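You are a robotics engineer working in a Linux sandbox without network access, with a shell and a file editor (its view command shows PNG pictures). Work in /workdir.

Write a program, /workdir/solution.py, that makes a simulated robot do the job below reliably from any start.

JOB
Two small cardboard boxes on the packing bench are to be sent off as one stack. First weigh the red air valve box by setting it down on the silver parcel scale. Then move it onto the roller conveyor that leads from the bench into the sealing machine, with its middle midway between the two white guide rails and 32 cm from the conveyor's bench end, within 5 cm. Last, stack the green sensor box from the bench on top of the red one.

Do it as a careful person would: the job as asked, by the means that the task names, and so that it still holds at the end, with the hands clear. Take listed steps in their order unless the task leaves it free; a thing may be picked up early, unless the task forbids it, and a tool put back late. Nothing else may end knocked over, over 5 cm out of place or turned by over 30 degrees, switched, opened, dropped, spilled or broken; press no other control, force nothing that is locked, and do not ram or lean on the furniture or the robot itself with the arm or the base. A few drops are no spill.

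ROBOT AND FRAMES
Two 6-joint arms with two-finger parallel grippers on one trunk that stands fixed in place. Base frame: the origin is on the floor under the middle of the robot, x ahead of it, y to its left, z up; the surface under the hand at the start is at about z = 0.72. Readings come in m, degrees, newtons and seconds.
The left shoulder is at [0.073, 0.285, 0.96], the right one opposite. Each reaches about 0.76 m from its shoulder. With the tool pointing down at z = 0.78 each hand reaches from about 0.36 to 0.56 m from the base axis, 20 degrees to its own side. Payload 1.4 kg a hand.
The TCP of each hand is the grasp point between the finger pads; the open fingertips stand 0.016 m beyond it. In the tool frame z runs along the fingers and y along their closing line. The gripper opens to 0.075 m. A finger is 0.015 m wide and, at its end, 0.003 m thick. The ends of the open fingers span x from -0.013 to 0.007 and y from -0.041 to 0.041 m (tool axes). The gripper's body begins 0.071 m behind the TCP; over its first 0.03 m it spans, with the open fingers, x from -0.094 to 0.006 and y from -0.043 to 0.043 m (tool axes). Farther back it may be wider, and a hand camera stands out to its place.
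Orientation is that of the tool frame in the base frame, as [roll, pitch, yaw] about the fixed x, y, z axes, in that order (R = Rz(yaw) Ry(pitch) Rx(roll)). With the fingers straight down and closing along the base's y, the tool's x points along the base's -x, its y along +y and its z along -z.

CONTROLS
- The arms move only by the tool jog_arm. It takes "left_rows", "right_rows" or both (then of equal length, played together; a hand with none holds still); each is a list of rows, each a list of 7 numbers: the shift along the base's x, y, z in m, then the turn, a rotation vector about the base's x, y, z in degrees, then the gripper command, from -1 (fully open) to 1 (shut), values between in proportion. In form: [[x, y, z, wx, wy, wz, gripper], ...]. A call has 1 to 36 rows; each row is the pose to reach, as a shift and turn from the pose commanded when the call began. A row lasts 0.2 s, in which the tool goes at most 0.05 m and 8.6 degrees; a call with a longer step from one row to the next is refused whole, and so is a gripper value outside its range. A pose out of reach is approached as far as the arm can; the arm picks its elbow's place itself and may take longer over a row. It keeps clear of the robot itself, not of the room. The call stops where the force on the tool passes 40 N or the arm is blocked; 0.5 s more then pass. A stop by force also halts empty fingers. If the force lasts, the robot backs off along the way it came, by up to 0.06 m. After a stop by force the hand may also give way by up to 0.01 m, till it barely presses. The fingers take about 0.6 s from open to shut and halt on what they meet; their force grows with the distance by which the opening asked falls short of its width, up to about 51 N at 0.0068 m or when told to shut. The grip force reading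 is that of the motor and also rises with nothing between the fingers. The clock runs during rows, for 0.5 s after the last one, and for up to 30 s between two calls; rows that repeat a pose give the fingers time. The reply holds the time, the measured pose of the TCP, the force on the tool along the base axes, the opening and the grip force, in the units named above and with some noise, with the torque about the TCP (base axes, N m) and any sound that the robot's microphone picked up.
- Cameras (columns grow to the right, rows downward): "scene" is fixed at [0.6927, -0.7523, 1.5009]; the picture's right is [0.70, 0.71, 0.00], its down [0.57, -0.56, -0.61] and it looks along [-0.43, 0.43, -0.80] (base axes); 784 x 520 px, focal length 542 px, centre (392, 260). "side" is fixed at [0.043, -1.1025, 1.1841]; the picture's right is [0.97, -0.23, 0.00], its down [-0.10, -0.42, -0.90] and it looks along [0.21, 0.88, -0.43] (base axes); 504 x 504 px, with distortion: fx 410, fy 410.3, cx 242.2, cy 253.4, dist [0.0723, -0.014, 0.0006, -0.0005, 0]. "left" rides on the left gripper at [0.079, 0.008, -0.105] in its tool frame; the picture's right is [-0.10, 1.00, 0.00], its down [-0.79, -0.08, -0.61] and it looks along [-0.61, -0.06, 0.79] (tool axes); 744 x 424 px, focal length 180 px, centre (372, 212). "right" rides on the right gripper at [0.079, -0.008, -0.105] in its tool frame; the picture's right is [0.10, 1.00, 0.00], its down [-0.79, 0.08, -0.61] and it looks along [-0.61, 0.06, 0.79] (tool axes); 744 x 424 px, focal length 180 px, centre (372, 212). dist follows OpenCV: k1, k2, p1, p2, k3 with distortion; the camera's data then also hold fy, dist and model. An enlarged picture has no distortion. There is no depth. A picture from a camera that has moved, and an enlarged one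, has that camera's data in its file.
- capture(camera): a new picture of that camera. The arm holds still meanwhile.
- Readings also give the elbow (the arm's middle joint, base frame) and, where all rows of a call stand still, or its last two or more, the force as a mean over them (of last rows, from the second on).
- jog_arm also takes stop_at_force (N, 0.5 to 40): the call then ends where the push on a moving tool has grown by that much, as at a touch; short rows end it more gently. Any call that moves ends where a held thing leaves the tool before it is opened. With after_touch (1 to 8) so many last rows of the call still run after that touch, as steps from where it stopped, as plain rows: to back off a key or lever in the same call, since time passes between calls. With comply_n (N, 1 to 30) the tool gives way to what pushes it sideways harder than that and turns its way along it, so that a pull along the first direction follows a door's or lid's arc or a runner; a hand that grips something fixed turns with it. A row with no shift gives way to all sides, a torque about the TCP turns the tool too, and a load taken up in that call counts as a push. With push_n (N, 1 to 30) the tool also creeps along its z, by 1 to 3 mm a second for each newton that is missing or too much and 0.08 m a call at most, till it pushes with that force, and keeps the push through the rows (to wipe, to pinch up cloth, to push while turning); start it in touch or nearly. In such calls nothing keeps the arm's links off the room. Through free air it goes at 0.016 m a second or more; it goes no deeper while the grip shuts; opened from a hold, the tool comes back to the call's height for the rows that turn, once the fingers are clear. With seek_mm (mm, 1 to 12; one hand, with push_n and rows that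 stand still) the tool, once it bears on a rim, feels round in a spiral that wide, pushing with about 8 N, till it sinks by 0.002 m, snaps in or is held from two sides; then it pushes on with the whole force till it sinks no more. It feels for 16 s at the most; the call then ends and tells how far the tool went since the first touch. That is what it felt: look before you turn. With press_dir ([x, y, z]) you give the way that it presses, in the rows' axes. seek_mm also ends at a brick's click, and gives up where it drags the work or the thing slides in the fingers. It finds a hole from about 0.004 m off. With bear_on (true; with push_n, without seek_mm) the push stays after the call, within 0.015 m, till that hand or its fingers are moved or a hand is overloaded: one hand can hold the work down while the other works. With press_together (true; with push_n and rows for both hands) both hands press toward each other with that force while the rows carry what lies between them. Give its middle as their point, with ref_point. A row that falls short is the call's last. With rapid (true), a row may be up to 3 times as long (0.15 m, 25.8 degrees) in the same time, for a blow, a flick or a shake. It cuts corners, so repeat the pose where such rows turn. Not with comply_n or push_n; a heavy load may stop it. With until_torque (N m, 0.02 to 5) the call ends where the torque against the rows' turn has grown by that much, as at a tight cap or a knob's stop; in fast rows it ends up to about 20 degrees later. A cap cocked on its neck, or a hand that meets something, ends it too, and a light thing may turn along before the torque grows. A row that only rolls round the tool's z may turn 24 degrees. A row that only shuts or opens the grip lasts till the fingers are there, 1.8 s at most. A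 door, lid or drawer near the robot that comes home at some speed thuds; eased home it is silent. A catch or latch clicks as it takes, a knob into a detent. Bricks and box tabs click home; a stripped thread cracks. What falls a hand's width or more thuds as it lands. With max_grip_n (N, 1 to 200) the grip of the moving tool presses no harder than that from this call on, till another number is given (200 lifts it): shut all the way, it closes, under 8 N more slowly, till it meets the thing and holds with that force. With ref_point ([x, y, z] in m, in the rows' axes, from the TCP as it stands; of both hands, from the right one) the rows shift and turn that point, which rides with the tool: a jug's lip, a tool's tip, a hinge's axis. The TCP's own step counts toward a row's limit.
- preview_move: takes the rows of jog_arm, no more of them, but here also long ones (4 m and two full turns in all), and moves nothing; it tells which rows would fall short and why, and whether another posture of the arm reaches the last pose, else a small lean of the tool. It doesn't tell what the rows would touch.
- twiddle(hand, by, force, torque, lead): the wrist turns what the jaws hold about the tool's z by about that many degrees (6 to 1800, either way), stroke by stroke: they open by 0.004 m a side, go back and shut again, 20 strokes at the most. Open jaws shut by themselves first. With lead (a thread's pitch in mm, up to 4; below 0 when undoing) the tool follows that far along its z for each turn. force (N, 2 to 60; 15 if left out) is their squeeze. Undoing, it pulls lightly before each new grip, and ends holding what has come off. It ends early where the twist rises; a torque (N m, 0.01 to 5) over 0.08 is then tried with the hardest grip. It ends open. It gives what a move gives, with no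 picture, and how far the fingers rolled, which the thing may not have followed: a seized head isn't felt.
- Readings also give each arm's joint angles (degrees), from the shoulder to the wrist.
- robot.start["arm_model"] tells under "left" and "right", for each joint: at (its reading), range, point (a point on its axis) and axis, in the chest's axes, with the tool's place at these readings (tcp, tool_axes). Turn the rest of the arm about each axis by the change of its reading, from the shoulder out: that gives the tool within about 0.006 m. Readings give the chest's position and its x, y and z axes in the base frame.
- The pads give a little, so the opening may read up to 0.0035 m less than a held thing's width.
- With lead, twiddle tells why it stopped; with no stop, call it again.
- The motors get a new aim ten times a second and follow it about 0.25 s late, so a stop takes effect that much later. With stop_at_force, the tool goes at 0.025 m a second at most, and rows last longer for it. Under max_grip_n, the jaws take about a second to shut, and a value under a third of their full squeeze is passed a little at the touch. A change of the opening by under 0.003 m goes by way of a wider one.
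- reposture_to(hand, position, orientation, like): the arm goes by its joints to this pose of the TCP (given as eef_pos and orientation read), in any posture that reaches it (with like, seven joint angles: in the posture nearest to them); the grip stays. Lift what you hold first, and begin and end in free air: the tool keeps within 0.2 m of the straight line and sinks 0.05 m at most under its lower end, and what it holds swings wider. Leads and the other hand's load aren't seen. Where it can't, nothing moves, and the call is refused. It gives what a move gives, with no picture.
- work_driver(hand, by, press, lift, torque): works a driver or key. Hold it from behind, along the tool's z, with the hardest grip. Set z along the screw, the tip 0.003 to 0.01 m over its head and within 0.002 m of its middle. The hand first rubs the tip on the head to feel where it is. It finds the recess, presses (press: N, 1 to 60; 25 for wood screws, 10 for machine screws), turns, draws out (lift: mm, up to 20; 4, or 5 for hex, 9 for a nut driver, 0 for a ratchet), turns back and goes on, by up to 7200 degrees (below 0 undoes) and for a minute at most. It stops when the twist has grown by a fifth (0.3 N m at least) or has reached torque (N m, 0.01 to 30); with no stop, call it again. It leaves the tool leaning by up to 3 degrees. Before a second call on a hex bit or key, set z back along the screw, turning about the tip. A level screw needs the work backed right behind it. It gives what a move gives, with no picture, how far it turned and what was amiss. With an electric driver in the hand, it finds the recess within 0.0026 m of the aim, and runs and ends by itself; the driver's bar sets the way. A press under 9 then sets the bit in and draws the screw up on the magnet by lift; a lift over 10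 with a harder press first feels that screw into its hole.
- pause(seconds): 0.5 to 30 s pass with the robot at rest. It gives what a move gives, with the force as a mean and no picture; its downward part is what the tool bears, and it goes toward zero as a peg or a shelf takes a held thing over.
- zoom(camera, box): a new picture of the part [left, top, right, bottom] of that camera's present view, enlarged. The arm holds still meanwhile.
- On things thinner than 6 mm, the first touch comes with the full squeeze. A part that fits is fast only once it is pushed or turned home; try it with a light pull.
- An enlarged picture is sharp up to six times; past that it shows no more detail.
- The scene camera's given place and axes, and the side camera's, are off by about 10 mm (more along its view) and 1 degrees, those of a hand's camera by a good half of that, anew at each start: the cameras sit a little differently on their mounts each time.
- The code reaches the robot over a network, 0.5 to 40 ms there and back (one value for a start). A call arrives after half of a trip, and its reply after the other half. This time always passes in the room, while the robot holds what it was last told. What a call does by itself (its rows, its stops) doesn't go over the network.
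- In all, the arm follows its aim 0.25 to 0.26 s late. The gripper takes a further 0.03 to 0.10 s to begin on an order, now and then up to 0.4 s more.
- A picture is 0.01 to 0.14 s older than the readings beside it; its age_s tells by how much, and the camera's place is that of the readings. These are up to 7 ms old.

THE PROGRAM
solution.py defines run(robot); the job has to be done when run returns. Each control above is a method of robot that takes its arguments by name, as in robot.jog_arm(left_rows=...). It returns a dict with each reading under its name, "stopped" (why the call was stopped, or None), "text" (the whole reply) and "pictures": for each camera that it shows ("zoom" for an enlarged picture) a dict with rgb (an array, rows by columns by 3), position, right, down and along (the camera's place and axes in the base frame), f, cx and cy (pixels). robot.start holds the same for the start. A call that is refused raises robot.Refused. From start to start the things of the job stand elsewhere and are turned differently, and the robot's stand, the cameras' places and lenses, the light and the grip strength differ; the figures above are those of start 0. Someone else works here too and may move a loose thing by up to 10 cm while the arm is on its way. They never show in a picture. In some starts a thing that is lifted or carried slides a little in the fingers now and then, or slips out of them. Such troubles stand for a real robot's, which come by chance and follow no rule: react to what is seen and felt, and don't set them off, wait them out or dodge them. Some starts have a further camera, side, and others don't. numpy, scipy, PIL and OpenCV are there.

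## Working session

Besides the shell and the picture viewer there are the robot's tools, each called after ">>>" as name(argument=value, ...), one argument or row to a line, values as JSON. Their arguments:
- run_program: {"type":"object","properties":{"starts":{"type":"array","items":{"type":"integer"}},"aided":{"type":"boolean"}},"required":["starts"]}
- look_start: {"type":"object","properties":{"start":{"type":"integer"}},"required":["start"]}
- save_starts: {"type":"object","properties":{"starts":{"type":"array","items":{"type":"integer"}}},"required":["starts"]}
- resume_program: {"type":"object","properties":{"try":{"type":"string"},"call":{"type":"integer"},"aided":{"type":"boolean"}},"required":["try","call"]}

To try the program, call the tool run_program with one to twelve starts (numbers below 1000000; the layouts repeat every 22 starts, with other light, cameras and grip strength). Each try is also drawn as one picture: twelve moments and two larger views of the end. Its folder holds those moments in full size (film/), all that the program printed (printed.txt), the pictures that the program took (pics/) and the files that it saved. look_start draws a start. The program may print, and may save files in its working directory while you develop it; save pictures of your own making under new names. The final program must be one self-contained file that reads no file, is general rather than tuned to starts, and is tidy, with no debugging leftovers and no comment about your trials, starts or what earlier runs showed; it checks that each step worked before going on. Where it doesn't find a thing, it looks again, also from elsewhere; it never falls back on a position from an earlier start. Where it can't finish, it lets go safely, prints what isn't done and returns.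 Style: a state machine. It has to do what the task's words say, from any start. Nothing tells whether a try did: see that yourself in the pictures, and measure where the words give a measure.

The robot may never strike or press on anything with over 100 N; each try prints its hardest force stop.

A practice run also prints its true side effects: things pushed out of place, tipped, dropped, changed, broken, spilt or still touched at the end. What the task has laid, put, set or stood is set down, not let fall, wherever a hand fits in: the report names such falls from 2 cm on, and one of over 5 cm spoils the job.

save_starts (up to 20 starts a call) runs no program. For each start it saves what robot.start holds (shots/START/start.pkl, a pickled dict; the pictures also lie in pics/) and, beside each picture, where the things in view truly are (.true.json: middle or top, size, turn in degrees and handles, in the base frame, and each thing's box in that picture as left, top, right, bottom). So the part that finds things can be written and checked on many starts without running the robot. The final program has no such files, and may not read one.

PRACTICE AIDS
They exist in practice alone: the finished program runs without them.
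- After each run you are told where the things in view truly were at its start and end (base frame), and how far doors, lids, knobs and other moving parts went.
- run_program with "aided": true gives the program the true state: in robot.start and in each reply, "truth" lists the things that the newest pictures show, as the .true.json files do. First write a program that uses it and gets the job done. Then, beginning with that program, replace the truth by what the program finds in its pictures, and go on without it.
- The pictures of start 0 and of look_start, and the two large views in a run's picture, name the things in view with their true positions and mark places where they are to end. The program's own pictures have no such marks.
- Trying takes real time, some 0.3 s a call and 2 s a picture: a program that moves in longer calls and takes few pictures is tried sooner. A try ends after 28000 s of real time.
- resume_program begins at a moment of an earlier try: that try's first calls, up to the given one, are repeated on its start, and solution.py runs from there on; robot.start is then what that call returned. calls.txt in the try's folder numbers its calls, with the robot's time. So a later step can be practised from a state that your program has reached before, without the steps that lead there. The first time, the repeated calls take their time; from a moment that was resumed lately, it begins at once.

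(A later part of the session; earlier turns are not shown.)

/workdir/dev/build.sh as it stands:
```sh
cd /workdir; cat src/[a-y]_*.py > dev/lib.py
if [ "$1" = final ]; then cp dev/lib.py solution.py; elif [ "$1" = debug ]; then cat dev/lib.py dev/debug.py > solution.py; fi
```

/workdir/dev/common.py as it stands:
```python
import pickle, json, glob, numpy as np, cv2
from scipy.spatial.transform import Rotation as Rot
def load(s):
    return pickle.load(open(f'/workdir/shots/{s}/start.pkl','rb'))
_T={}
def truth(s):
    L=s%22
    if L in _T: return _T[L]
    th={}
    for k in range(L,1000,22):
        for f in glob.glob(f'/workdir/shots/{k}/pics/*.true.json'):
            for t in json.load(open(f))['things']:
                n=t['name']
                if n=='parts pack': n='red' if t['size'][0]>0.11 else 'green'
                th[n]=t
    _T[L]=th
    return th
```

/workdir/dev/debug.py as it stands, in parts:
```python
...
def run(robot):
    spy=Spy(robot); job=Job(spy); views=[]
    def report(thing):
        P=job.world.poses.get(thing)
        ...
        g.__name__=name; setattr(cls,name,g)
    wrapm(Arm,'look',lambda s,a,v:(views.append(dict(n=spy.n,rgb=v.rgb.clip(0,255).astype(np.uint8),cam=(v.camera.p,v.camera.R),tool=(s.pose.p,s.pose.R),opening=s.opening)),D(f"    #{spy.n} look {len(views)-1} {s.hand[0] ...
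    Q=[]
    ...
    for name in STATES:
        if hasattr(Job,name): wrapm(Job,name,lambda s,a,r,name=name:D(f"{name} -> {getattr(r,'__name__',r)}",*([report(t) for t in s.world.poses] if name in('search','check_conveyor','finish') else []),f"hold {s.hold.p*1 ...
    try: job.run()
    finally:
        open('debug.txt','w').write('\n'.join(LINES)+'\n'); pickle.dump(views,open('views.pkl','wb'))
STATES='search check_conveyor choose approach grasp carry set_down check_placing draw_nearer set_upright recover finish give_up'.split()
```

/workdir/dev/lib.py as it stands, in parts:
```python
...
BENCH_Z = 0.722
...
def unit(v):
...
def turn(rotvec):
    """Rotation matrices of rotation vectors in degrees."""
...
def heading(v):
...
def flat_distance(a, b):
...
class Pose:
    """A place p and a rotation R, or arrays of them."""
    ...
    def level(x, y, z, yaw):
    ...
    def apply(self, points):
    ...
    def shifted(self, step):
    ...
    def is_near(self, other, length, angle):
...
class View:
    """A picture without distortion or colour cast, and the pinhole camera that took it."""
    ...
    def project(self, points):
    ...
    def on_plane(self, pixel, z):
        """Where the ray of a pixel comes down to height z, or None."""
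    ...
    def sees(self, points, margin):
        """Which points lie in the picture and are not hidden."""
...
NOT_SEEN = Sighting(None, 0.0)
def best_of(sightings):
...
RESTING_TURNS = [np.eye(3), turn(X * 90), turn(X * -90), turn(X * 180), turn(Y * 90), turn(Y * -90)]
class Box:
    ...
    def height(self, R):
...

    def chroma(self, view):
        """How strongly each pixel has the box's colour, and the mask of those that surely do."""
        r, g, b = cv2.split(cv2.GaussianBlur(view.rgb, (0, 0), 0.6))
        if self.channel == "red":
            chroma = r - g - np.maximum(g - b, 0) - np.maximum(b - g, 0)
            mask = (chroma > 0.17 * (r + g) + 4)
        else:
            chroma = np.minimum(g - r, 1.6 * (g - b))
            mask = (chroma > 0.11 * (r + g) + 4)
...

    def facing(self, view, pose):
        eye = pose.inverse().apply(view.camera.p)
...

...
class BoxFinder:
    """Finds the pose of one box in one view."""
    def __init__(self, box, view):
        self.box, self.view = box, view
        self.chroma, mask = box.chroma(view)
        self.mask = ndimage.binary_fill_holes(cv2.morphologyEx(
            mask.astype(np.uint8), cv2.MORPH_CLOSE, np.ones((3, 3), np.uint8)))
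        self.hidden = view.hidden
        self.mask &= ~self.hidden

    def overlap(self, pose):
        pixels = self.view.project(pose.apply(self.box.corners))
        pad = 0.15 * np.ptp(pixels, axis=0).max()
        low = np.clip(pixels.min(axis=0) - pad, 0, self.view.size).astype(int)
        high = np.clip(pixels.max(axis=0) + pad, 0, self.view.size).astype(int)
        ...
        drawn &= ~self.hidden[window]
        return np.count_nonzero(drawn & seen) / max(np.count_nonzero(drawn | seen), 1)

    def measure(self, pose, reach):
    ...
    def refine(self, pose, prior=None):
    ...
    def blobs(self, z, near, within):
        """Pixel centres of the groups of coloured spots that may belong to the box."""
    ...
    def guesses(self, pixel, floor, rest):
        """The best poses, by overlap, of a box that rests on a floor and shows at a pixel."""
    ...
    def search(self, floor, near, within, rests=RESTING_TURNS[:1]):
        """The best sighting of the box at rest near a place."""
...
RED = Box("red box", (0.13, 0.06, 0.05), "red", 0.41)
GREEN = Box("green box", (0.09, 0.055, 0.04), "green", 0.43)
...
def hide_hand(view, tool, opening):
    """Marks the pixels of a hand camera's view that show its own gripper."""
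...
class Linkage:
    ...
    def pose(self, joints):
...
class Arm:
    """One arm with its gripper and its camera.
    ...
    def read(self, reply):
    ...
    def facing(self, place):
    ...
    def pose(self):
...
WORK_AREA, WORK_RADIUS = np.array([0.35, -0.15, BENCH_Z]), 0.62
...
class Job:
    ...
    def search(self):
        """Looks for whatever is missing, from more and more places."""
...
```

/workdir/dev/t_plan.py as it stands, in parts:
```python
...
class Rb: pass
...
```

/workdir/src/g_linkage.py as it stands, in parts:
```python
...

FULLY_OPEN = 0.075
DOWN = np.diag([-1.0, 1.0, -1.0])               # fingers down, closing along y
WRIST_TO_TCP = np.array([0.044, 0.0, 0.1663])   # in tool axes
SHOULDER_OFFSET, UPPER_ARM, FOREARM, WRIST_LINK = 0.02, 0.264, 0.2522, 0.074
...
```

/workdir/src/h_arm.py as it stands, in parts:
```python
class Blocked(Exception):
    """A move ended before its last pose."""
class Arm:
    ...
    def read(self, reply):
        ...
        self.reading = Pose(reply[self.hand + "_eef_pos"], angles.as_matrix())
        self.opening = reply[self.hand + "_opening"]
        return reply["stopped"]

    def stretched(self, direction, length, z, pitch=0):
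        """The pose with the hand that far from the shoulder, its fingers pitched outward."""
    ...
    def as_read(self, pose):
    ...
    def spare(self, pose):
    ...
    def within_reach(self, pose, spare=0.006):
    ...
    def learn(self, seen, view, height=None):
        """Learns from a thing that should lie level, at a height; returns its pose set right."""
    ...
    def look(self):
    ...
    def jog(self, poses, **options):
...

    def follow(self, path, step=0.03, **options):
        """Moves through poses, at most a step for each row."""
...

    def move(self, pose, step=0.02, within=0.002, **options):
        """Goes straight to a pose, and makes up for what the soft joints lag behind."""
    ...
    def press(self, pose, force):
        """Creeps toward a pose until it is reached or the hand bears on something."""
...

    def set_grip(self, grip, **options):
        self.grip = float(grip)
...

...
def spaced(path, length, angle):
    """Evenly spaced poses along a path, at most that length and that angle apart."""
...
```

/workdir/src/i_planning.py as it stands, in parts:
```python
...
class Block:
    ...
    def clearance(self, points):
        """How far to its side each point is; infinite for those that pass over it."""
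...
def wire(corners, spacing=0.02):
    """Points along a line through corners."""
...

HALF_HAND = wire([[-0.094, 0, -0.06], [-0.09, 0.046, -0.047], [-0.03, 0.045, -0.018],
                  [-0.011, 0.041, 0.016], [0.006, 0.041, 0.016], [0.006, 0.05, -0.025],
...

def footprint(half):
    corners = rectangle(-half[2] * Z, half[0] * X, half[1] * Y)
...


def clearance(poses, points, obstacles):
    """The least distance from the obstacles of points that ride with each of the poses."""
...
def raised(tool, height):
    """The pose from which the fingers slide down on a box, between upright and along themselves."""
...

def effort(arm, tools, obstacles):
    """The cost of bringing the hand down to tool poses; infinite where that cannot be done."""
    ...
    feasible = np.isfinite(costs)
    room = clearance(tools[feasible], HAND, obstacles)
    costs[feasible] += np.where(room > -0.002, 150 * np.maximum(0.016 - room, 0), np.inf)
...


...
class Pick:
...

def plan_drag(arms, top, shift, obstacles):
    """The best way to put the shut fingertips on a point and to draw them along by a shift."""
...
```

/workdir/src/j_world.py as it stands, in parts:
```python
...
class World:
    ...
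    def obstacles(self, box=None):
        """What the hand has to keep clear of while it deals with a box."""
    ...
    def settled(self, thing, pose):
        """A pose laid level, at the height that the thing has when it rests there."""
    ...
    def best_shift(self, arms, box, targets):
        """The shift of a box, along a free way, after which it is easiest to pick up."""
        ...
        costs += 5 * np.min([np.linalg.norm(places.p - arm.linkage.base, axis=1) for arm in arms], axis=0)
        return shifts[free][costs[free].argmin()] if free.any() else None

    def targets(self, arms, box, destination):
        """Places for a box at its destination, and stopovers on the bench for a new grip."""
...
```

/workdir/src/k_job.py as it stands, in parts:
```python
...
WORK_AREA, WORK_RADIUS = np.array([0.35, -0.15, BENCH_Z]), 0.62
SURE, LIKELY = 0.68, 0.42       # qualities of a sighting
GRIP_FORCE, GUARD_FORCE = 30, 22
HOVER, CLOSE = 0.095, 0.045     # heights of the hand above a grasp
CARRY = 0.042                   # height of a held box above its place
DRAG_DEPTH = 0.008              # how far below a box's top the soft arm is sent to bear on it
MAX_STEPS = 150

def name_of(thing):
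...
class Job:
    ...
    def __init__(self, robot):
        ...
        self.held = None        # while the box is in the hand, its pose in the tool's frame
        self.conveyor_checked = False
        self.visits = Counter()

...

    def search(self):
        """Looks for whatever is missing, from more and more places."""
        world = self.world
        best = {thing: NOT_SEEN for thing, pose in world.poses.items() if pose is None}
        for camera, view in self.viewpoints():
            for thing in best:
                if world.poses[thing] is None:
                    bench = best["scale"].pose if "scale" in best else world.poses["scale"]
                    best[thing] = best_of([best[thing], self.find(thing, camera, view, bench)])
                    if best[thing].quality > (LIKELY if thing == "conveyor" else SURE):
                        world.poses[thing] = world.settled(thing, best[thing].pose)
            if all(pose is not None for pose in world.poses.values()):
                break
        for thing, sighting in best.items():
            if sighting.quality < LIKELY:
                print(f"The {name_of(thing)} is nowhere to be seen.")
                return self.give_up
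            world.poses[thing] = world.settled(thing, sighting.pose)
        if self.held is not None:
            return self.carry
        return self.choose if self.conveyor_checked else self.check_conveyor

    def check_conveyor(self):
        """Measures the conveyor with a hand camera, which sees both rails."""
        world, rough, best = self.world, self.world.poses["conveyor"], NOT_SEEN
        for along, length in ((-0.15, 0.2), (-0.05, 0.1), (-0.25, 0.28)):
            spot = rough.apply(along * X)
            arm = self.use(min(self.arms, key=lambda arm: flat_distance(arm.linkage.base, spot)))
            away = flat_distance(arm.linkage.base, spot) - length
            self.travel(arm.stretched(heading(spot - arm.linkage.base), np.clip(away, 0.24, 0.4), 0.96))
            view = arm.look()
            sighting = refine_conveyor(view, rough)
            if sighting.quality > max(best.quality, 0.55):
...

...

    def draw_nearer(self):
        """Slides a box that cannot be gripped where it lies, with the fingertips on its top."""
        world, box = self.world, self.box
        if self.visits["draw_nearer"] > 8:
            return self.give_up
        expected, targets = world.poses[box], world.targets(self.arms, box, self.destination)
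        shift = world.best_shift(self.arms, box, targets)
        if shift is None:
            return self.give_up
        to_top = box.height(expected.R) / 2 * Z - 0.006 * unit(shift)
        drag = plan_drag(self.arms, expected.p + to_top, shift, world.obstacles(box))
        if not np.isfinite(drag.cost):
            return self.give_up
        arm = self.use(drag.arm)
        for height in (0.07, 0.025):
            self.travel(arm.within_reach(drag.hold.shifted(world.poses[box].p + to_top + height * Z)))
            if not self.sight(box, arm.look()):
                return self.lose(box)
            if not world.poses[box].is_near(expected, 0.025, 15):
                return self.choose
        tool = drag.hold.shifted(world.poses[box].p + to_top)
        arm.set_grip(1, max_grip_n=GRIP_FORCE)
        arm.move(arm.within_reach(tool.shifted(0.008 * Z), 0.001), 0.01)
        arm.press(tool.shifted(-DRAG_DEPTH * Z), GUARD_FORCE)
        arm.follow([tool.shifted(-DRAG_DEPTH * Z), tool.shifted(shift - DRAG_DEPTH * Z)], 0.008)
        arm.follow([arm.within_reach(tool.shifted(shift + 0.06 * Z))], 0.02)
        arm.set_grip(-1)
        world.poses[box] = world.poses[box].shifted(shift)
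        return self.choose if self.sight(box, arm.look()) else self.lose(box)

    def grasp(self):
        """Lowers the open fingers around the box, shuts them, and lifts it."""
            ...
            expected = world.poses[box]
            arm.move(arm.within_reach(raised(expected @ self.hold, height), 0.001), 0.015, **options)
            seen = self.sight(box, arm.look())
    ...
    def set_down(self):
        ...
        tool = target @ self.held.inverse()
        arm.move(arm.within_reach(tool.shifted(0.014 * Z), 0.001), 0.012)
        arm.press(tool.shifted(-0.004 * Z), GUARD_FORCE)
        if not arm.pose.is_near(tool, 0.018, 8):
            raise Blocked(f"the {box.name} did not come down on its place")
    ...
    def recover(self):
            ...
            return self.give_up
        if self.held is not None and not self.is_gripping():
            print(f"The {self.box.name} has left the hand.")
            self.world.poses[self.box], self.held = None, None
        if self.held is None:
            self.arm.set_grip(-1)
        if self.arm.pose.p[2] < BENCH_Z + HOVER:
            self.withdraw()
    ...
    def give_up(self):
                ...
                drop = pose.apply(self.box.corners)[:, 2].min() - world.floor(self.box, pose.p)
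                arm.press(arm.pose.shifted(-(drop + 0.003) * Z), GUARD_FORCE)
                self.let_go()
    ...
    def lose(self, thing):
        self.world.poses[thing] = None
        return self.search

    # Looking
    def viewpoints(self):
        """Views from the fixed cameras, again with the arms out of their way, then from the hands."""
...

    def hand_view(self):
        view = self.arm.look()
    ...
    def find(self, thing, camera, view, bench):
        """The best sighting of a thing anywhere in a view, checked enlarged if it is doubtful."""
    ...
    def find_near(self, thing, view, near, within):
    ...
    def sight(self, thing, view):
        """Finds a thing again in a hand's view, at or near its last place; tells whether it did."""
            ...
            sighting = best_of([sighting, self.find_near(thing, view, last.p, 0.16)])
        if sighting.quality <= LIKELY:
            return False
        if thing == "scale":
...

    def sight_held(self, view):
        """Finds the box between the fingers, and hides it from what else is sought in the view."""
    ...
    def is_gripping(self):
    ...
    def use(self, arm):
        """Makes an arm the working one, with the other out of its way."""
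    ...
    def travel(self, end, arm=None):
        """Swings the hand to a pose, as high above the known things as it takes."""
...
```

View /workdir/runs/010_start12/film.png

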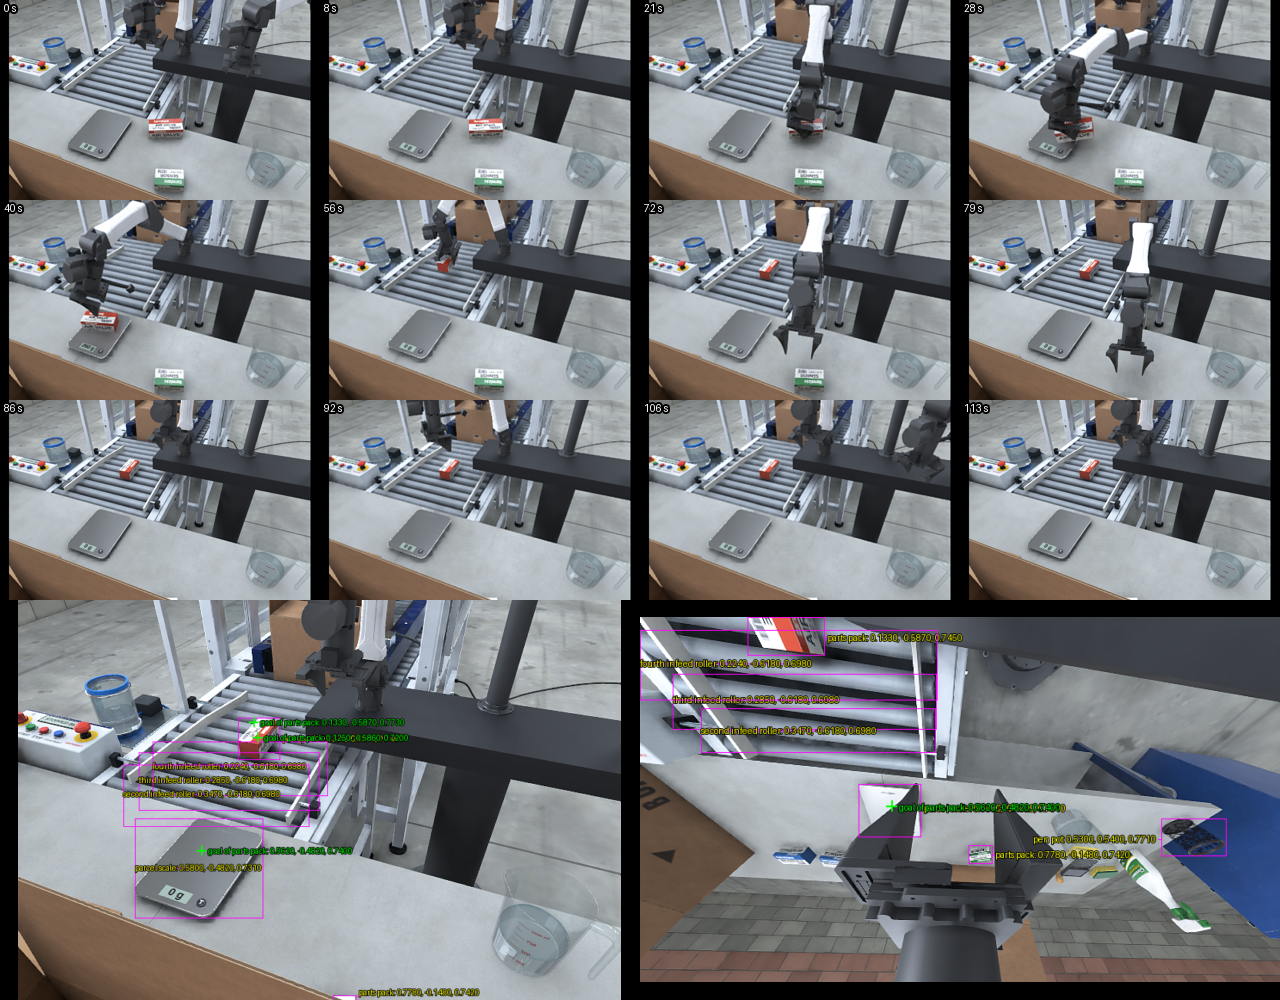

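```bash
cd /workdir; grep -n -A16 "approach -> draw_nearer" runs/010_start12/debug.txt | head -24 | cut -c1-170; echo ====; grep -n -B7 "^recover" runs/010_start3/debug.txt | cut -c1-170; python - <<'E'
import sys; sys.path.insert(0,'dev')
from t_plan import *
r=Rb(); r.start=load(12); a=Arm(r,'right',0); print(a.linkage.base); print(r.start['arm_model']['right'])
E
```

```text
101:approach -> draw_nearer hold [0.  0.  1.1] [180.  -0. -20.]
102-    #59 jog r 25 p [ 665.6 -198.8  856.8] F [-8.9 -1.7 -0.5] o 74.8 0.1  
103-    #60 look 16 r fq0.97
104-   sight True green [ 684.5 -158.4  742. ] y-71 l0 err[1.5 1.6 0. ] 1.0 tl0 q [ 1.  47.1] tilt [-1.7  3.5  0. ] sag 6.8
105-draw_nearer -> choose 
106-choose -> approach 
107:approach -> draw_nearer hold [0.  0.  1.1] [180.  -0. -20.]
108-    #61 jog r 2 p [ 675.6 -161.3  846.7] F [-15.7  -3.9   0.7] o 74.8 0.1  
109-    #62 look 17 r fq0.97
110-   sight True green [ 684.1 -157.   742. ] y-71 l0 err[1.1 3.  0. ] 0.8 tl0 q [50.9 50.9] tilt [-1.6  3.8  0. ] sag 7.4
111-    #63 jog r 2 p [ 676.3 -159.   804.5] F [3.4 0.1 2.1] o 74.8 0.1  
112-    #64 look 18 r fq0.97
113-   sight False green [ 684.1 -157.   742. ] y-71 l0 err[-57.9  -4.    0. ] -3.2 tl0 q [ 3.9 31.5] tilt [-1.6  3.8  0. ] sag 7.4
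114-draw_nearer -> search 
115-   find green box scene 0.0
116-   find green box side 0.58
117-    #68 look 19 r fq0.97
118-   find green box right 0.0
119-    #70 jog r 15 p [ 280.7 -297.8  990.8] F [4.3 1.7 1.7] o 74.8 0.0  
120-   find green box scene 0.0
121-   find green box side 0.66
122-    #74 look 20 r fq0.97
123-   find green box right 0.0
--
====
72-   sight True red b [605.9  58.1 765. ] y14 l0 err[2.9 4.1 0. ] 0.9 tl0 q [71.8 71.8] tilt [3.  1.3 0. ] sag 6.5
73-    #44 jog r 4 p [607.1  58.1 771.6] F [-2.5 -1.3  1.5] o 75.0 0.0  
74-    #45 look 12 r fq0.91
75-   sight True red b [605.6  60.7 765. ] y18 l0 err[2.6 6.7 0. ] 4.7 tl0 q [58.5 58.5] tilt [3.2 1.  0. ] sag 7.7
76-    #46 jog r 3 p [608.1  58.4 771.8] F [-5.3 -3.2  1.6] o 59.9 26.5  
77-    #47 jog r 3 p [597.2  49.3 778.3] F [-7.2 -4.9 -2.4] o 59.9 26.6  
78-    #48 jog r 3 p [594.4  48.2 813.3] F [ 0.5 -0.2 -4.3] o 59.9 26.5  
79:recover -> carry 
80-   target [ 370.9 -319.2  745. ] 47 conveyor
81-carry -> set_down 
82-   target [ 370.9 -319.2  745. ] 47 conveyor
83-    #49 jog r 17 p [ 381.3 -312.4  823.2] F [1.9 0.1 0.5] o 59.9 26.4  
84-    #50 jog r 3 p [ 376.5 -309.8  859.1] F [-0.2  1.4 -5.2] o 59.9 26.7  
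85:recover -> carry 
--
157-    #93 jog r 1 p [437.7 159.9 755.3] F [-5.  -6.6  1.4] o 74.9 0.1  
158-    #94 jog r 1 p [437.3 159.7 754.9] F [1.9 1.8 0.7] o 74.9 0.0  
159-    #95 look 24 r fq0.95
160-   sight True green [435.1 159.3 742. ] y-135 l0 err[2.1 9.3 0. ] 2.5 tl0 q [64.4 65.7] tilt [2.2 2.7 0. ] sag 7.2
161-    #96 jog r 3 p [437.1 159.5 754.6] F [-2.7 -5.2  2.6] o 54.7 30.6  
162-    #97 jog r 3 p [428.9 149.8 768.4] F [ 3.2  4.6 -5. ] o 54.7 30.2  
163-    #98 jog r 3 p [430.6 151.5 813.7] F [-2.  -2.6 -3.9] o 54.7 30.2  
164:recover -> carry 
[ 0.06 -0.3   0.96]
{'at': [-21.18, -4.39, 0.0, 112.83, 71.32, 89.76, -21.63], 'range': [[-148.0, 173.0], [-88.0, 118.0], [0.0, 0.0], [2.0, 175.0], [-88.0, 88.0], [2.0, 178.0], [-118.0, 118.0]], 'point': [[0.06, -0.3, -0.0409], [0.0787, -0.3072, 0.0], [0.0787, -0.3072, 0.0], [0.0598, -0.2999, 0.2632], [0.2943, -0.3907, 0.2426], [0.3314, -0.4051, 0.1688], [0.2947, -0.3908, 0.1333]], 'axis': [[0.0, 0.0, 1.0], [0.3613, 0.9325, 0.0], [0.0, 0.0, 0.0], [0.3613, 0.9325, 0.0], [0.3613, 0.9325, 0.0], [-0.9325, 0.3613, -0.0042], [0.0054, 0.0024, -1.0]], 'slides': [False, False, False, False, False, False, False], 'tcp': [0.2514, -0.3908, 0.0021], 'tool_axes': [[-1.0, -0.0079, -0.0055], [-0.0079, 1.0, 0.0024], [0.0054, 0.0024, -1.0]]}
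```

```bash
cd /workdir; cat > dev/views.py <<'E'
import sys,pickle,numpy as np,cv2
V=pickle.load(open(f'runs/{sys.argv[1]}/views.pkl','rb')); ids=list(map(int,sys.argv[2:]))
ims=[]
for i in ids:
    im=V[i]['rgb'][:,:,::-1].copy(); im=cv2.resize(im,(620,353),interpolation=cv2.INTER_AREA); cv2.putText(im,str(i),(5,20),0,0.7,(0,255,255),2); ims.append(im)
if len(ims)%2: ims.append(0*ims[0])
cv2.imwrite('dev/views.png',np.vstack([np.hstack(ims[i:i+2]) for i in range(0,len(ims),2)]))
E
python dev/views.py 010_start12 16 17 18 21
```

```text
(no output)
```

View /workdir/dev/views.png

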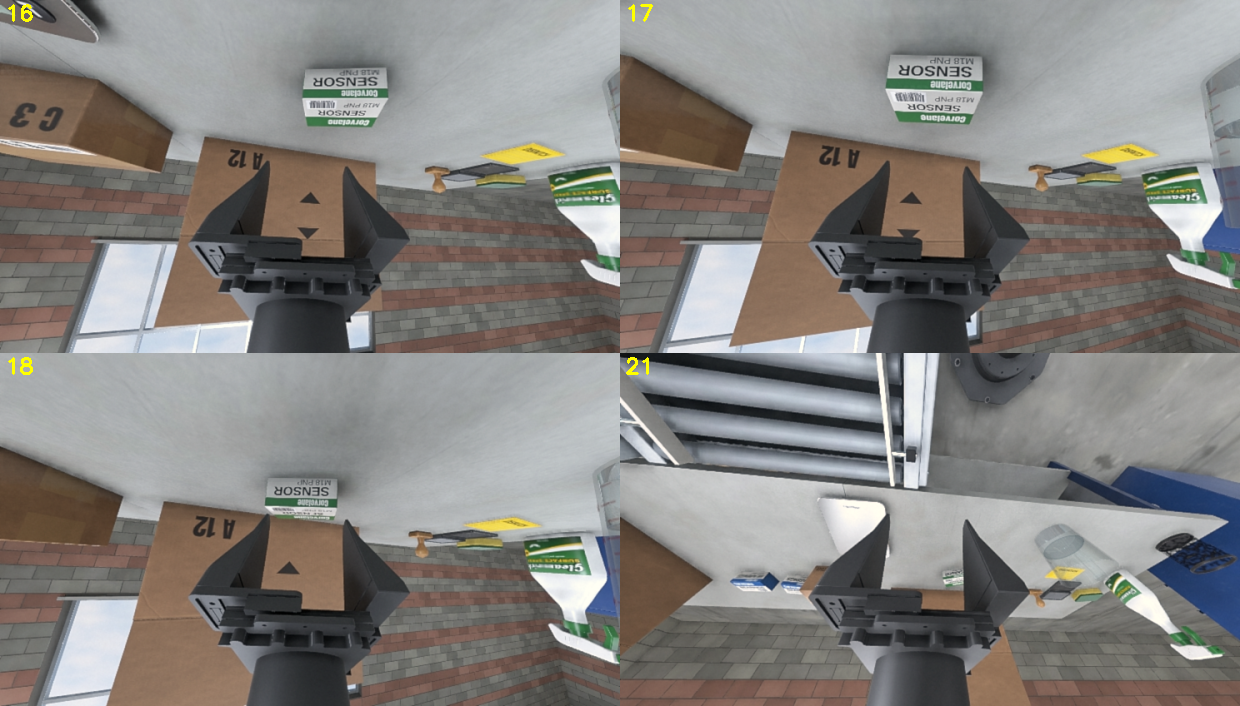

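```bash
cd /workdir; cat > dev/hv.py <<'E'
import sys,pickle; sys.path.insert(0,'dev')
from lib import *
np.set_printoptions(precision=3,suppress=True,linewidth=200)
def hview(run,i):
    d=pickle.load(open(f'/workdir/runs/{run}/views.pkl','rb'))[i]; p,R=d['cam']
    v=View(dict(rgb=d['rgb'],f=d.get('f',180),cx=372,cy=212,position=p,right=R[:,0],down=R[:,1],along=R[:,2])); v.doubt=0.01,4
    hide_hand(v,Pose(*d['tool']),d['opening']); v.tool=Pose(*d['tool']); return v
def crop(v,box,pose,F=None,size=300):
    px=v.project(pose.apply(box.corners)); c=px.mean(0); h=max(np.ptp(px,axis=0).max()*0.7,20); k=size/(2*h)
    M=np.array([[k,0,size/2-k*c[0]],[0,k,size/2-k*c[1]]]); im=cv2.warpAffine(v.rgb.clip(0,255).astype(np.uint8)[:,:,::-1].copy(),M,(size,size),flags=cv2.INTER_CUBIC)
    for lab,_,cs in box.facing(v,pose): cv2.polylines(im,[((v.project(pose.apply(cs))@M[:,:2].T+M[:,2])).astype(np.int32)],True,(255,0,255) if lab==2 else (255,255,0),1)
    if F is None: return im
    return np.hstack([im,cv2.cvtColor(cv2.warpAffine(F.mask.astype(np.uint8)*255,M,(size,size),flags=cv2.INTER_NEAREST),cv2.COLOR_GRAY2BGR)])
E
cat > dev/t_q.py <<'E'
from hv import *
import json,glob
print(json.load(open(sorted(glob.glob('runs/010_start12/pics/*right.json'))[-1]))['f'] if glob.glob('runs/010_start12/pics/*right.json') else None)
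ims=[]
for i in (16,17):
    v=hview('010_start12',i); F=BoxFinder(GREEN,v); s=F.search(BENCH_Z,np.array([.68,-.16,.74]),0.15); print(s.quality,F.overlap(s.pose),s.pose.p,s.pose.lean); ims.append(crop(v,GREEN,s.pose,F))
cv2.imwrite('dev/views.png',np.hstack(ims))
E
python dev/t_q.py
```

```text
179.8
0.46860514117151286 0.46860514117151286 [ 0.686 -0.155  0.744] 1.9096032384239479
0.4965312190287413 0.4965312190287413 [ 0.685 -0.157  0.743] 0.40264069392911406
```

View /workdir/dev/views.png

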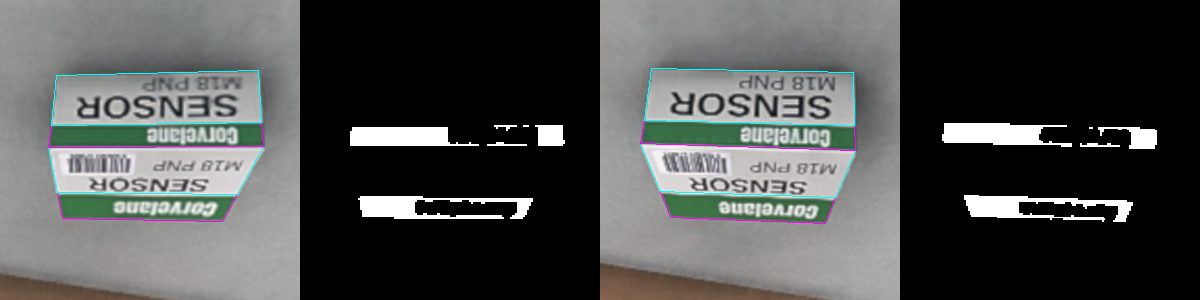

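```bash
cd /workdir; python - <<'E'
p='src/c_box.py'; s=open(p).read()
a=s.index("    def chroma(self"); b=s.index("    def facing(self")
s=s[:a]+'''    def chroma(self, view):
        """How strongly each pixel has the box's colour, and how much it takes to be sure of that."""
        r, g, b = cv2.split(cv2.GaussianBlur(view.rgb, (0, 0), 0.6))
        if self.channel == "red":
            return np.maximum(r - g - np.abs(g - b), 0), 0.17 * (r + g) + 4
        return np.maximum(np.minimum(g - r, 1.6 * (g - b)), 0), 0.11 * (r + g) + 4

'''+s[b:]
a=s.index("        self.chroma, mask = box.chroma(view)"); b=s.index("    def overlap(self")
s=s[:a]+'''        self.hidden = view.hidden
        self.chroma, sure = box.chroma(view)
        self.mask, self.tinted = (      # white lettering pales a band or cuts holes in it
            ndimage.binary_fill_holes(ndimage.binary_closing(self.chroma > least, np.ones((3, 3))))
            & ~self.hidden for least in (sure, 0.3 * sure))

'''+s[b:]
s=s.replace('''        return np.count_nonzero(drawn & seen) / max(np.count_nonzero(drawn | seen), 1)
''','''        common = np.count_nonzero(drawn & self.tinted[window])
        return min(common, 3 * np.count_nonzero(drawn & seen)) / max(np.count_nonzero(drawn | seen), 1)
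''')
open(p,'w').write(s)
E
sh dev/build.sh; python dev/t_q.py; cat > dev/t_box3.py <<'E'
import sys; sys.path.insert(0,'dev')
from common import *
from lib import *
from multiprocessing import Pool
def one(s):
    st=load(s); T=truth(s); out=[]
    for cam in st['pictures']:
        for box,n in ((RED,'red'),(GREEN,'green')):
            v=View(st['pictures'][cam]); c=np.array(T[n]['centre'])
            if cam in('left','right'):
                e=Rotation.from_euler('xyz',st[cam+'_orientation'],degrees=True).as_matrix(); hide_hand(v,Pose(st[cam+'_eef_pos'],e),0.075); v.doubt=0.01,4
            F=BoxFinder(box,v); tq=0;fq=0;fp=None
            for px in F.blobs(BENCH_Z+box.half[2],WORK_AREA,WORK_RADIUS):
                for rest in RESTING_TURNS:
                    if v.on_plane(px,BENCH_Z+box.height(rest)/2) is None: continue
                    if rest is not RESTING_TURNS[0] and flat_distance(v.on_plane(px,BENCH_Z+.02),c)<0.09 and s>10: continue
                    for g in F.guesses(px,BENCH_Z,rest):
                        r=F.refine(g)
                        if flat_distance(r.pose.p,c)<0.07:
                            if rest is RESTING_TURNS[0]: tq=max(tq,r.quality)
                            else: out.append((s,cam,n,'tumb',r.quality,0))
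                        elif r.quality>fq: fq,fp=r.quality,r.pose.p
            out.append((s,cam,n,'true',tq,bool(v.sees(c[None],5)[0]))); out.append((s,cam,n,'false',fq,fp))
    return out
if __name__=='__main__':
    R=sum(Pool(2).map(one,range(30)),[]); np.set_printoptions(precision=2,suppress=True,linewidth=200)
    for cam in ('scene','side','right','left'):
        for n in ('red','green'):
            t=sorted(r[4] for r in R if r[1:4]==(cam,n,'true') and r[5]); f=sorted((round(r[4],2),r[0]) for r in R if r[1:4]==(cam,n,'false'))
            tb=[round(max([r[4] for r in R if r[:4]==(s,cam,n,'tumb')],default=0)-max([r[4] for r in R if r[:4]==(s,cam,n,'true')],default=0),2) for s in range(11)]
            print(cam,n,'true',np.array(t[:7]),'med',np.round(np.median(t),2),'false',f[-3:],'tumb-true max',max(tb))
E
OMP_NUM_THREADS=1 timeout 560 python dev/t_box3.py
```

```text
179.8
0.9270965023177412 0.9270965023177412 [ 0.686 -0.155  0.744] 1.9096032384239479
0.9207135777998018 0.9207135777998018 [ 0.685 -0.157  0.743] 0.40264069392911406
scene red true [0.62 0.76 0.81 0.83 0.84 0.85 0.86] med 0.92 false [(np.float64(0.2), 5), (np.float64(0.35), 16), (np.float64(0.47), 27)] tumb-true max -0.03
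scene green true [0.56 0.58 0.63 0.65 0.67 0.73 0.75] med 0.82 false [(np.float64(0.19), 28), (np.float64(0.2), 9), (np.float64(0.22), 5)] tumb-true max -0.29
side red true [0.08 0.42 0.62 0.69 0.75 0.79 0.81] med 0.92 false [(np.float64(0.3), 0), (np.float64(0.33), 15), (np.float64(0.65), 6)] tumb-true max 0.36
side green true [0.29 0.3  0.41 0.49 0.52 0.56 0.57] med 0.81 false [(np.float64(0.28), 6), (np.float64(0.33), 4), (np.float64(0.34), 5)] tumb-true max 0.05
right red true [0.59 0.66 0.78 0.82 0.82 0.82 0.84] med 0.87 false [(np.float64(0.36), 9), (np.float64(0.39), 1), (np.float64(0.47), 16)] tumb-true max 0.02
right green true [0.   0.   0.   0.   0.3  0.46 0.47] med 0.57 false [(np.float64(0.35), 8), (np.float64(0.44), 19), (np.float64(0.68), 24)] tumb-true max 0.02
left red true [0.66 0.66 0.72 0.73 0.76 0.8  0.81] med 0.85 false [(np.float64(0.42), 8), (np.float64(0.49), 6), (np.float64(0.59), 12)] tumb-true max 0.0
left green true [0.   0.   0.35 0.35 0.43 0.46 0.54] med 0.56 false [(np.float64(0.46), 19), (np.float64(0.51), 7), (np.float64(0.57), 1)] tumb-true max 0.16
```

```bash
cd /workdir; python - <<'E'
p='src/h_arm.py'; s=open(p).read()
a=s.index("    def follow(self"); b=s.index("    def set_grip(self")
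s=s[:a]+'''    def follow(self, path, step=0.03, within=0.015, **options):
        """Moves through poses by a step for each row, and makes up for the lag of the soft joints."""
        poses = spaced([self.reading] + [self.as_read(pose) for pose in path], step, 200 * step)
        batches = [poses[i:i + 26] for i in range(0, len(poses), 26)]
        for count, batch in enumerate(batches + [poses[-1:]] * 3):
            if count >= len(batches) and self.reading.is_near(poses[-1], within, 1 + 250 * within):
                return
            stopped = self.jog(spaced([self.reading, batch[0]], 0.045, 8) + batch[1:], **options)
            if stopped or not self.reading.is_near(batch[-1], 0.07, 15):
                raise Blocked(stopped or "the arm fell short")
        if not self.reading.is_near(poses[-1], within + 0.012, 8):
            raise Blocked("the arm fell short")

    def lower(self, pose):
        """Creeps down to a pose, until it is reached or the hand bears on something."""
        free = self.upward_force
        for _ in range(4):
            stopped = self.jog(spaced([self.reading, self.as_read(pose)], 0.004, 1)[:36],
                               stop_at_force=GUARD_FORCE)
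            if stopped or self.pose.p[2] < pose.p[2] + 0.005 or self.upward_force > free + 8:
                return

    def wipe(self, shift, force):
        """Bears down with a force, and draws the hand along by a shift."""
        here = self.reading
        self.jog([here] * 12 + spaced([here, here.shifted(shift)], 0.007, 1),
                 push_n=force, press_dir=[0, 0, -1])

'''+s[b:]
s=s.replace('''        self.opening = reply[self.hand + "_opening"]
''','''        self.opening = reply[self.hand + "_opening"]
        self.upward_force = reply[self.hand + "_wrist_force"][2]
''')
open(p,'w').write(s)

p='src/g_linkage.py'; s=open(p).read()
s=s.replace("FULLY_OPEN = 0.075\n","FULLY_OPEN = 0.075\nGRIP_FORCE, GUARD_FORCE, DRAG_FORCE = 30, 22, 3\n")
open(p,'w').write(s)

p='src/i_planning.py'; s=open(p).read()
a=s.index("HALF_HAND = wire"); b=s.index("def footprint")
s=s[:a]+'''def hand_outline(opening):
    """Points along the edges of the fingers, the gripper's body and the camera, in the tool's frame."""
    y = opening / 2
    half = wire([[-0.094, 0, -0.06], [-0.09, y + 0.009, -0.047], [-0.03, y + 0.008, -0.018],
                 [-0.011, y + 0.004, 0.016], [0.006, y + 0.004, 0.016], [0.006, y + 0.013, -0.025],
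                 [0.006, y + 0.026, -0.055], [0.006, 0.046, -0.066], [0.006, 0.045, -0.1],
                 [0.095, 0.022, -0.105], [0.095, 0.022, -0.14], [-0.044, 0.04, -0.166],
                 [-0.094, 0.043, -0.1], [-0.094, 0.046, -0.066]], 0.025)
    return np.vstack([half, half * [1, -1, 1]])


HAND, SHUT_HAND = hand_outline(FULLY_OPEN), hand_outline(0)
FINGERTIP = np.array([-0.005, 0, 0.015])


'''+s[b:]
s=s.replace('''def effort(arm, tools, obstacles):''','''def effort(arm, tools, obstacles, hand=HAND):''').replace("room = clearance(tools[feasible], HAND, obstacles)","room = clearance(tools[feasible], hand, obstacles)")
a=s.index("def plan_drag")
s=s[:a]+'''def plan_drag(arms, top, height, shift, obstacles):
    """The best way to put the shut fingertips on a box's top and to draw it along by a shift.

    The farther behind the box's middle they bear, the less it tends to tip.
    """
    ways = np.array(list(itertools.product((-60, -30, 0, 30, 60), range(-20, 66, 5), (0, -90, 90),
                                           (-0.008, 0, 0.008, 0.016))))
    yaw, pitch, spin, ahead = ways.T[..., None]
    picks = []
    for arm in arms:
        R = arm.facing(top) @ turn(yaw * Z) @ turn(-pitch * Y) @ DOWN @ turn(spin * Z)
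        tools = Pose(top + ahead * unit(shift) - R @ FINGERTIP, R)
        costs = (np.abs(yaw) / 60 + np.abs(pitch - 25) / 50 + np.abs(spin) / 90 + 100 * ahead)[:, 0]
        costs += np.where(arm.spare(tools) > 0.001, 50 * np.maximum(0.02 - arm.spare(tools), 0), np.inf)
        costs += effort(arm, tools.shifted(shift), obstacles, SHUT_HAND)
        costs[clearance(tools, SHUT_HAND, obstacles) < 0.005] = np.inf
        costs[tools.apply(SHUT_HAND)[..., 2].min(axis=1) < top[2] - height + 0.012] = np.inf
        picks.append(Pick(costs.min(), arm, tools[costs.argmin()].shifted(-top)))
    return min(picks, key=lambda pick: pick.cost)


'''
open(p,'w').write(s)

p='src/k_job.py'; s=open(p).read()
s=s.replace("GRIP_FORCE, GUARD_FORCE = 30, 22\n","")
s=s.replace("DRAG_DEPTH = 0.008              # how far below a box's top the soft arm is sent to bear on it\n","")
s=s.replace("SURE, LIKELY = 0.68, 0.42 ","SURE, LIKELY = 0.7, 0.45  ")
a=s.index("    def draw_nearer(self"); b=s.index("    def grasp(self")
s=s[:a]+'''    def draw_nearer(self):
        """Slides a box that cannot be gripped where it lies, with the fingertips on its top."""
        world, box, expected = self.world, self.box, self.world.poses[self.box]
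        if self.visits["draw_nearer"] > 10:
            return self.give_up
        if not self.sight(box, self.survey(expected.p)):
            return self.lose(box)
        if not world.poses[box].is_near(expected, 0.01, 6):
            return self.choose
        expected, height = world.poses[box], box.height(expected.R)
        shift = world.best_shift(self.arms, box, world.targets(self.arms, box, self.destination))
        drag = plan_drag(self.arms, expected.p + height / 2 * Z, height, shift, world.obstacles(box))
        if not np.isfinite(drag.cost):
            print(f"The {box.name} is out of reach.")
            return self.give_up
        arm, tool = self.use(drag.arm), drag.hold.shifted(height / 2 * Z)
        arm.set_grip(1, max_grip_n=GRIP_FORCE)
        self.travel(arm.within_reach(tool.shifted(expected.p + 0.04 * Z)))
        for above in (0.04, 0.012):
            arm.follow([arm.within_reach(tool.shifted(world.poses[box].p + above * Z), 0.0005)], 0.01, 0.004)
            if not self.sight(box, arm.look()) or not world.poses[box].is_near(expected, 0.025, 15):
                break
        else:
            arm.lower(arm.within_reach(tool.shifted(world.poses[box].p - 0.004 * Z), 0.0005))
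            arm.wipe(shift, DRAG_FORCE)
            world.poses[box] = world.poses[box].shifted(shift)
        arm.follow([arm.within_reach(arm.pose.shifted(0.06 * Z))], 0.02)
        arm.set_grip(-1)
        return self.choose if self.sight(box, self.survey(world.poses[box].p)) else self.lose(box)

'''+s[b:]
s=s.replace("arm.move(arm.within_reach(raised(expected @ self.hold, height), 0.001), 0.015, **options)","arm.follow([arm.within_reach(raised(expected @ self.hold, height), 0.001)], 0.015, 0.0025, **options)")
s=s.replace('''        arm.move(arm.within_reach(tool.shifted(0.014 * Z), 0.001), 0.012)
        arm.press(tool.shifted(-0.004 * Z), GUARD_FORCE)
''','''        arm.follow([arm.within_reach(tool.shifted(0.014 * Z), 0.001)], 0.012, 0.003)
        arm.lower(tool.shifted(-0.005 * Z))
''')
s=s.replace("arm.press(arm.pose.shifted(-(drop + 0.003) * Z), GUARD_FORCE)","arm.lower(arm.pose.shifted(-(drop + 0.005) * Z))")
s=s.replace('''    def hand_view(self):''','''    def survey(self, place):
        """A hand's view of a place from above and from the shoulder's side."""
        if self.held is None:
            self.use(min(self.arms, key=lambda arm: flat_distance(arm.linkage.base, place)))
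        arm, away = self.arm, place - self.arm.linkage.base
        length = np.hypot(*away[:2]) - 0.06
        self.travel(arm.within_reach(arm.stretched(heading(away), max(length, 0.22), 0.89,
                                                   np.interp(length, (0.4, 0.6), (0, 35)))))
        return self.hand_view()

    def hand_view(self):''')
a=s.index("    def search(self"); b=s.index("    def check_conveyor")
s=s[:a]+'''    def search(self):
        """Looks for whatever is missing, from more and more places."""
        world = self.world
        best = {thing: NOT_SEEN for thing, pose in world.poses.items() if pose is None}
        for camera, view in self.viewpoints():
            for thing in [thing for thing in best if world.poses[thing] is None]:
                bench = best["scale"].pose if "scale" in best else world.poses["scale"]
                best[thing] = best_of([best[thing], self.find(thing, camera, view, bench)])
                if best[thing].quality > (LIKELY if thing == "conveyor" else SURE):
                    world.poses[thing] = world.settled(thing, best[thing].pose)
            if all(pose is not None for pose in world.poses.values()):
                break
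        for thing, sighting in best.items():
            if sighting.quality < LIKELY:
                print(f"The {name_of(thing)} is nowhere to be seen.")
                return self.give_up
            world.poses[thing] = world.settled(thing, sighting.pose)
        if self.held is not None:
            return self.carry
        return self.choose if self.conveyor_checked else self.check_conveyor

    def look_again(self):
        """Looks for a thing that has just gone missing around its last place."""
        thing, last = self.lost
        view = self.survey(last.p)
        sighting = self.find_near(thing, view, last.p, 0.25)
        if sighting.quality < SURE:
            return self.search
        self.note(thing, sighting.pose, view)
        return self.choose if self.held is None else self.carry

'''+s[b:]
s=s.replace('''        self.world.poses[thing] = None
        return self.search
''','''        self.lost, self.world.poses[thing] = (thing, self.world.poses[thing]), None
        return self.look_again
''')
s=s.replace('''        if self.held is not None and not self.is_gripping():
            print(f"The {self.box.name} has left the hand.")
            self.world.poses[self.box], self.held = None, None
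''','''        if self.held is not None and not self.is_gripping():
            print(f"The {self.box.name} has left the hand.")
            self.world.poses[self.box], self.held = self.arm.pose @ self.held, None
            self.arm.set_grip(-1)
            return self.lose(self.box)
''')
a=s.index("        if sighting.quality <= LIKELY:\n            return False"); b=s.index("    def sight_held")
s=s[:a]+'''        if sighting.quality > LIKELY:
            self.note(thing, sighting.pose, view)
        return sighting.quality > LIKELY

    def note(self, thing, pose, view):
        """Keeps the pose in which a hand's view shows a thing at rest."""
        if thing == "scale":
            self.world.poses[thing] = self.world.settled(thing, self.arm.learn(pose, view))
        else:
            self.world.poses[thing] = self.arm.learn(pose, view, self.world.settled(thing, pose).p[2])

'''+s[b:]
s=s.replace("        self.conveyor_checked = False\n","        self.lost = None        # a thing that has gone missing, and its last pose\n        self.conveyor_checked = False\n")
s=s.replace('''        if self.held is None:
            return HAND
''','''        if self.held is None:
            return HAND if self.arm.grip < 0 else SHUT_HAND
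''')
open(p,'w').write(s)

p='src/j_world.py'; s=open(p).read()
s=s.replace("        return shifts[free][costs[free].argmin()] if free.any() else None\n","        return shifts[np.argmin(costs + 100 * ~free)]\n")
open(p,'w').write(s)
p='dev/debug.py'; s=open(p).read()
s=s.replace("STATES='search ","STATES='search look_again ")
s=s.replace("tool=(s.pose.p,s.pose.R),","tool=(s.pose.p,s.pose.R),f=v.f,")
s=s.replace("in('search','check_conveyor','finish')","in('search','look_again','check_conveyor','finish')")
open(p,'w').write(s)
E
sh dev/build.sh debug; cat > dev/t_drag.py <<'E'
import sys; sys.path.insert(0,'dev')
from t_plan import *
r=Rb(); r.start=load(12); arms=[Arm(r,'right',0),Arm(r,'left',30)]; w=world(12); w.poses[RED]=Pose.level(.133,-.587,.745,0)
arms[0].tilt=np.array([-1.6,3.5,0]); arms[0].sag=0.007
for x in (0.683,0.74,0.778,0.80,0.82):
    w.poses[GREEN]=Pose.level(x,-0.148,.742,-68); t=time.time()
    sh=w.best_shift(arms,GREEN,w.targets(arms,GREEN,RED)); d=plan_drag(arms,w.poses[GREEN].p+0.02*Z,0.04,sh,w.obstacles(GREEN))
    print(x,sh,d.cost,d.hold.p+d.hold.R@FINGERTIP,Rotation.from_matrix(d.hold.R@DOWN.T).as_euler('ZYZ',degrees=True),time.time()-t)
E
python dev/t_drag.py
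```

```text
0.683 [-0.113 -0.041  0.   ] -0.5 [ 0.008  0.003 -0.   ] [-166.282   40.    -180.   ] 0.3102293014526367
0.74 [-0.113 -0.041  0.   ] -0.20000000000000007 [ 0.008  0.003 -0.   ] [-167.394   55.     180.   ] 0.292142391204834
0.778 [-0.113 -0.041  0.   ] 0.7256602662847713 [0.008 0.003 0.   ] [-168.041   60.     180.   ] 0.2886028289794922
0.8 [-0.113 -0.041  0.   ] 2.417889841563817 [-0. -0. -0.] [-168.387   65.     -90.   ] 0.28737640380859375
0.82 [-0.113 -0.041  0.   ] 4.1960770277798565 [-0.015 -0.005 -0.   ] [-168.684   65.     -90.   ] 0.2896103858947754
```

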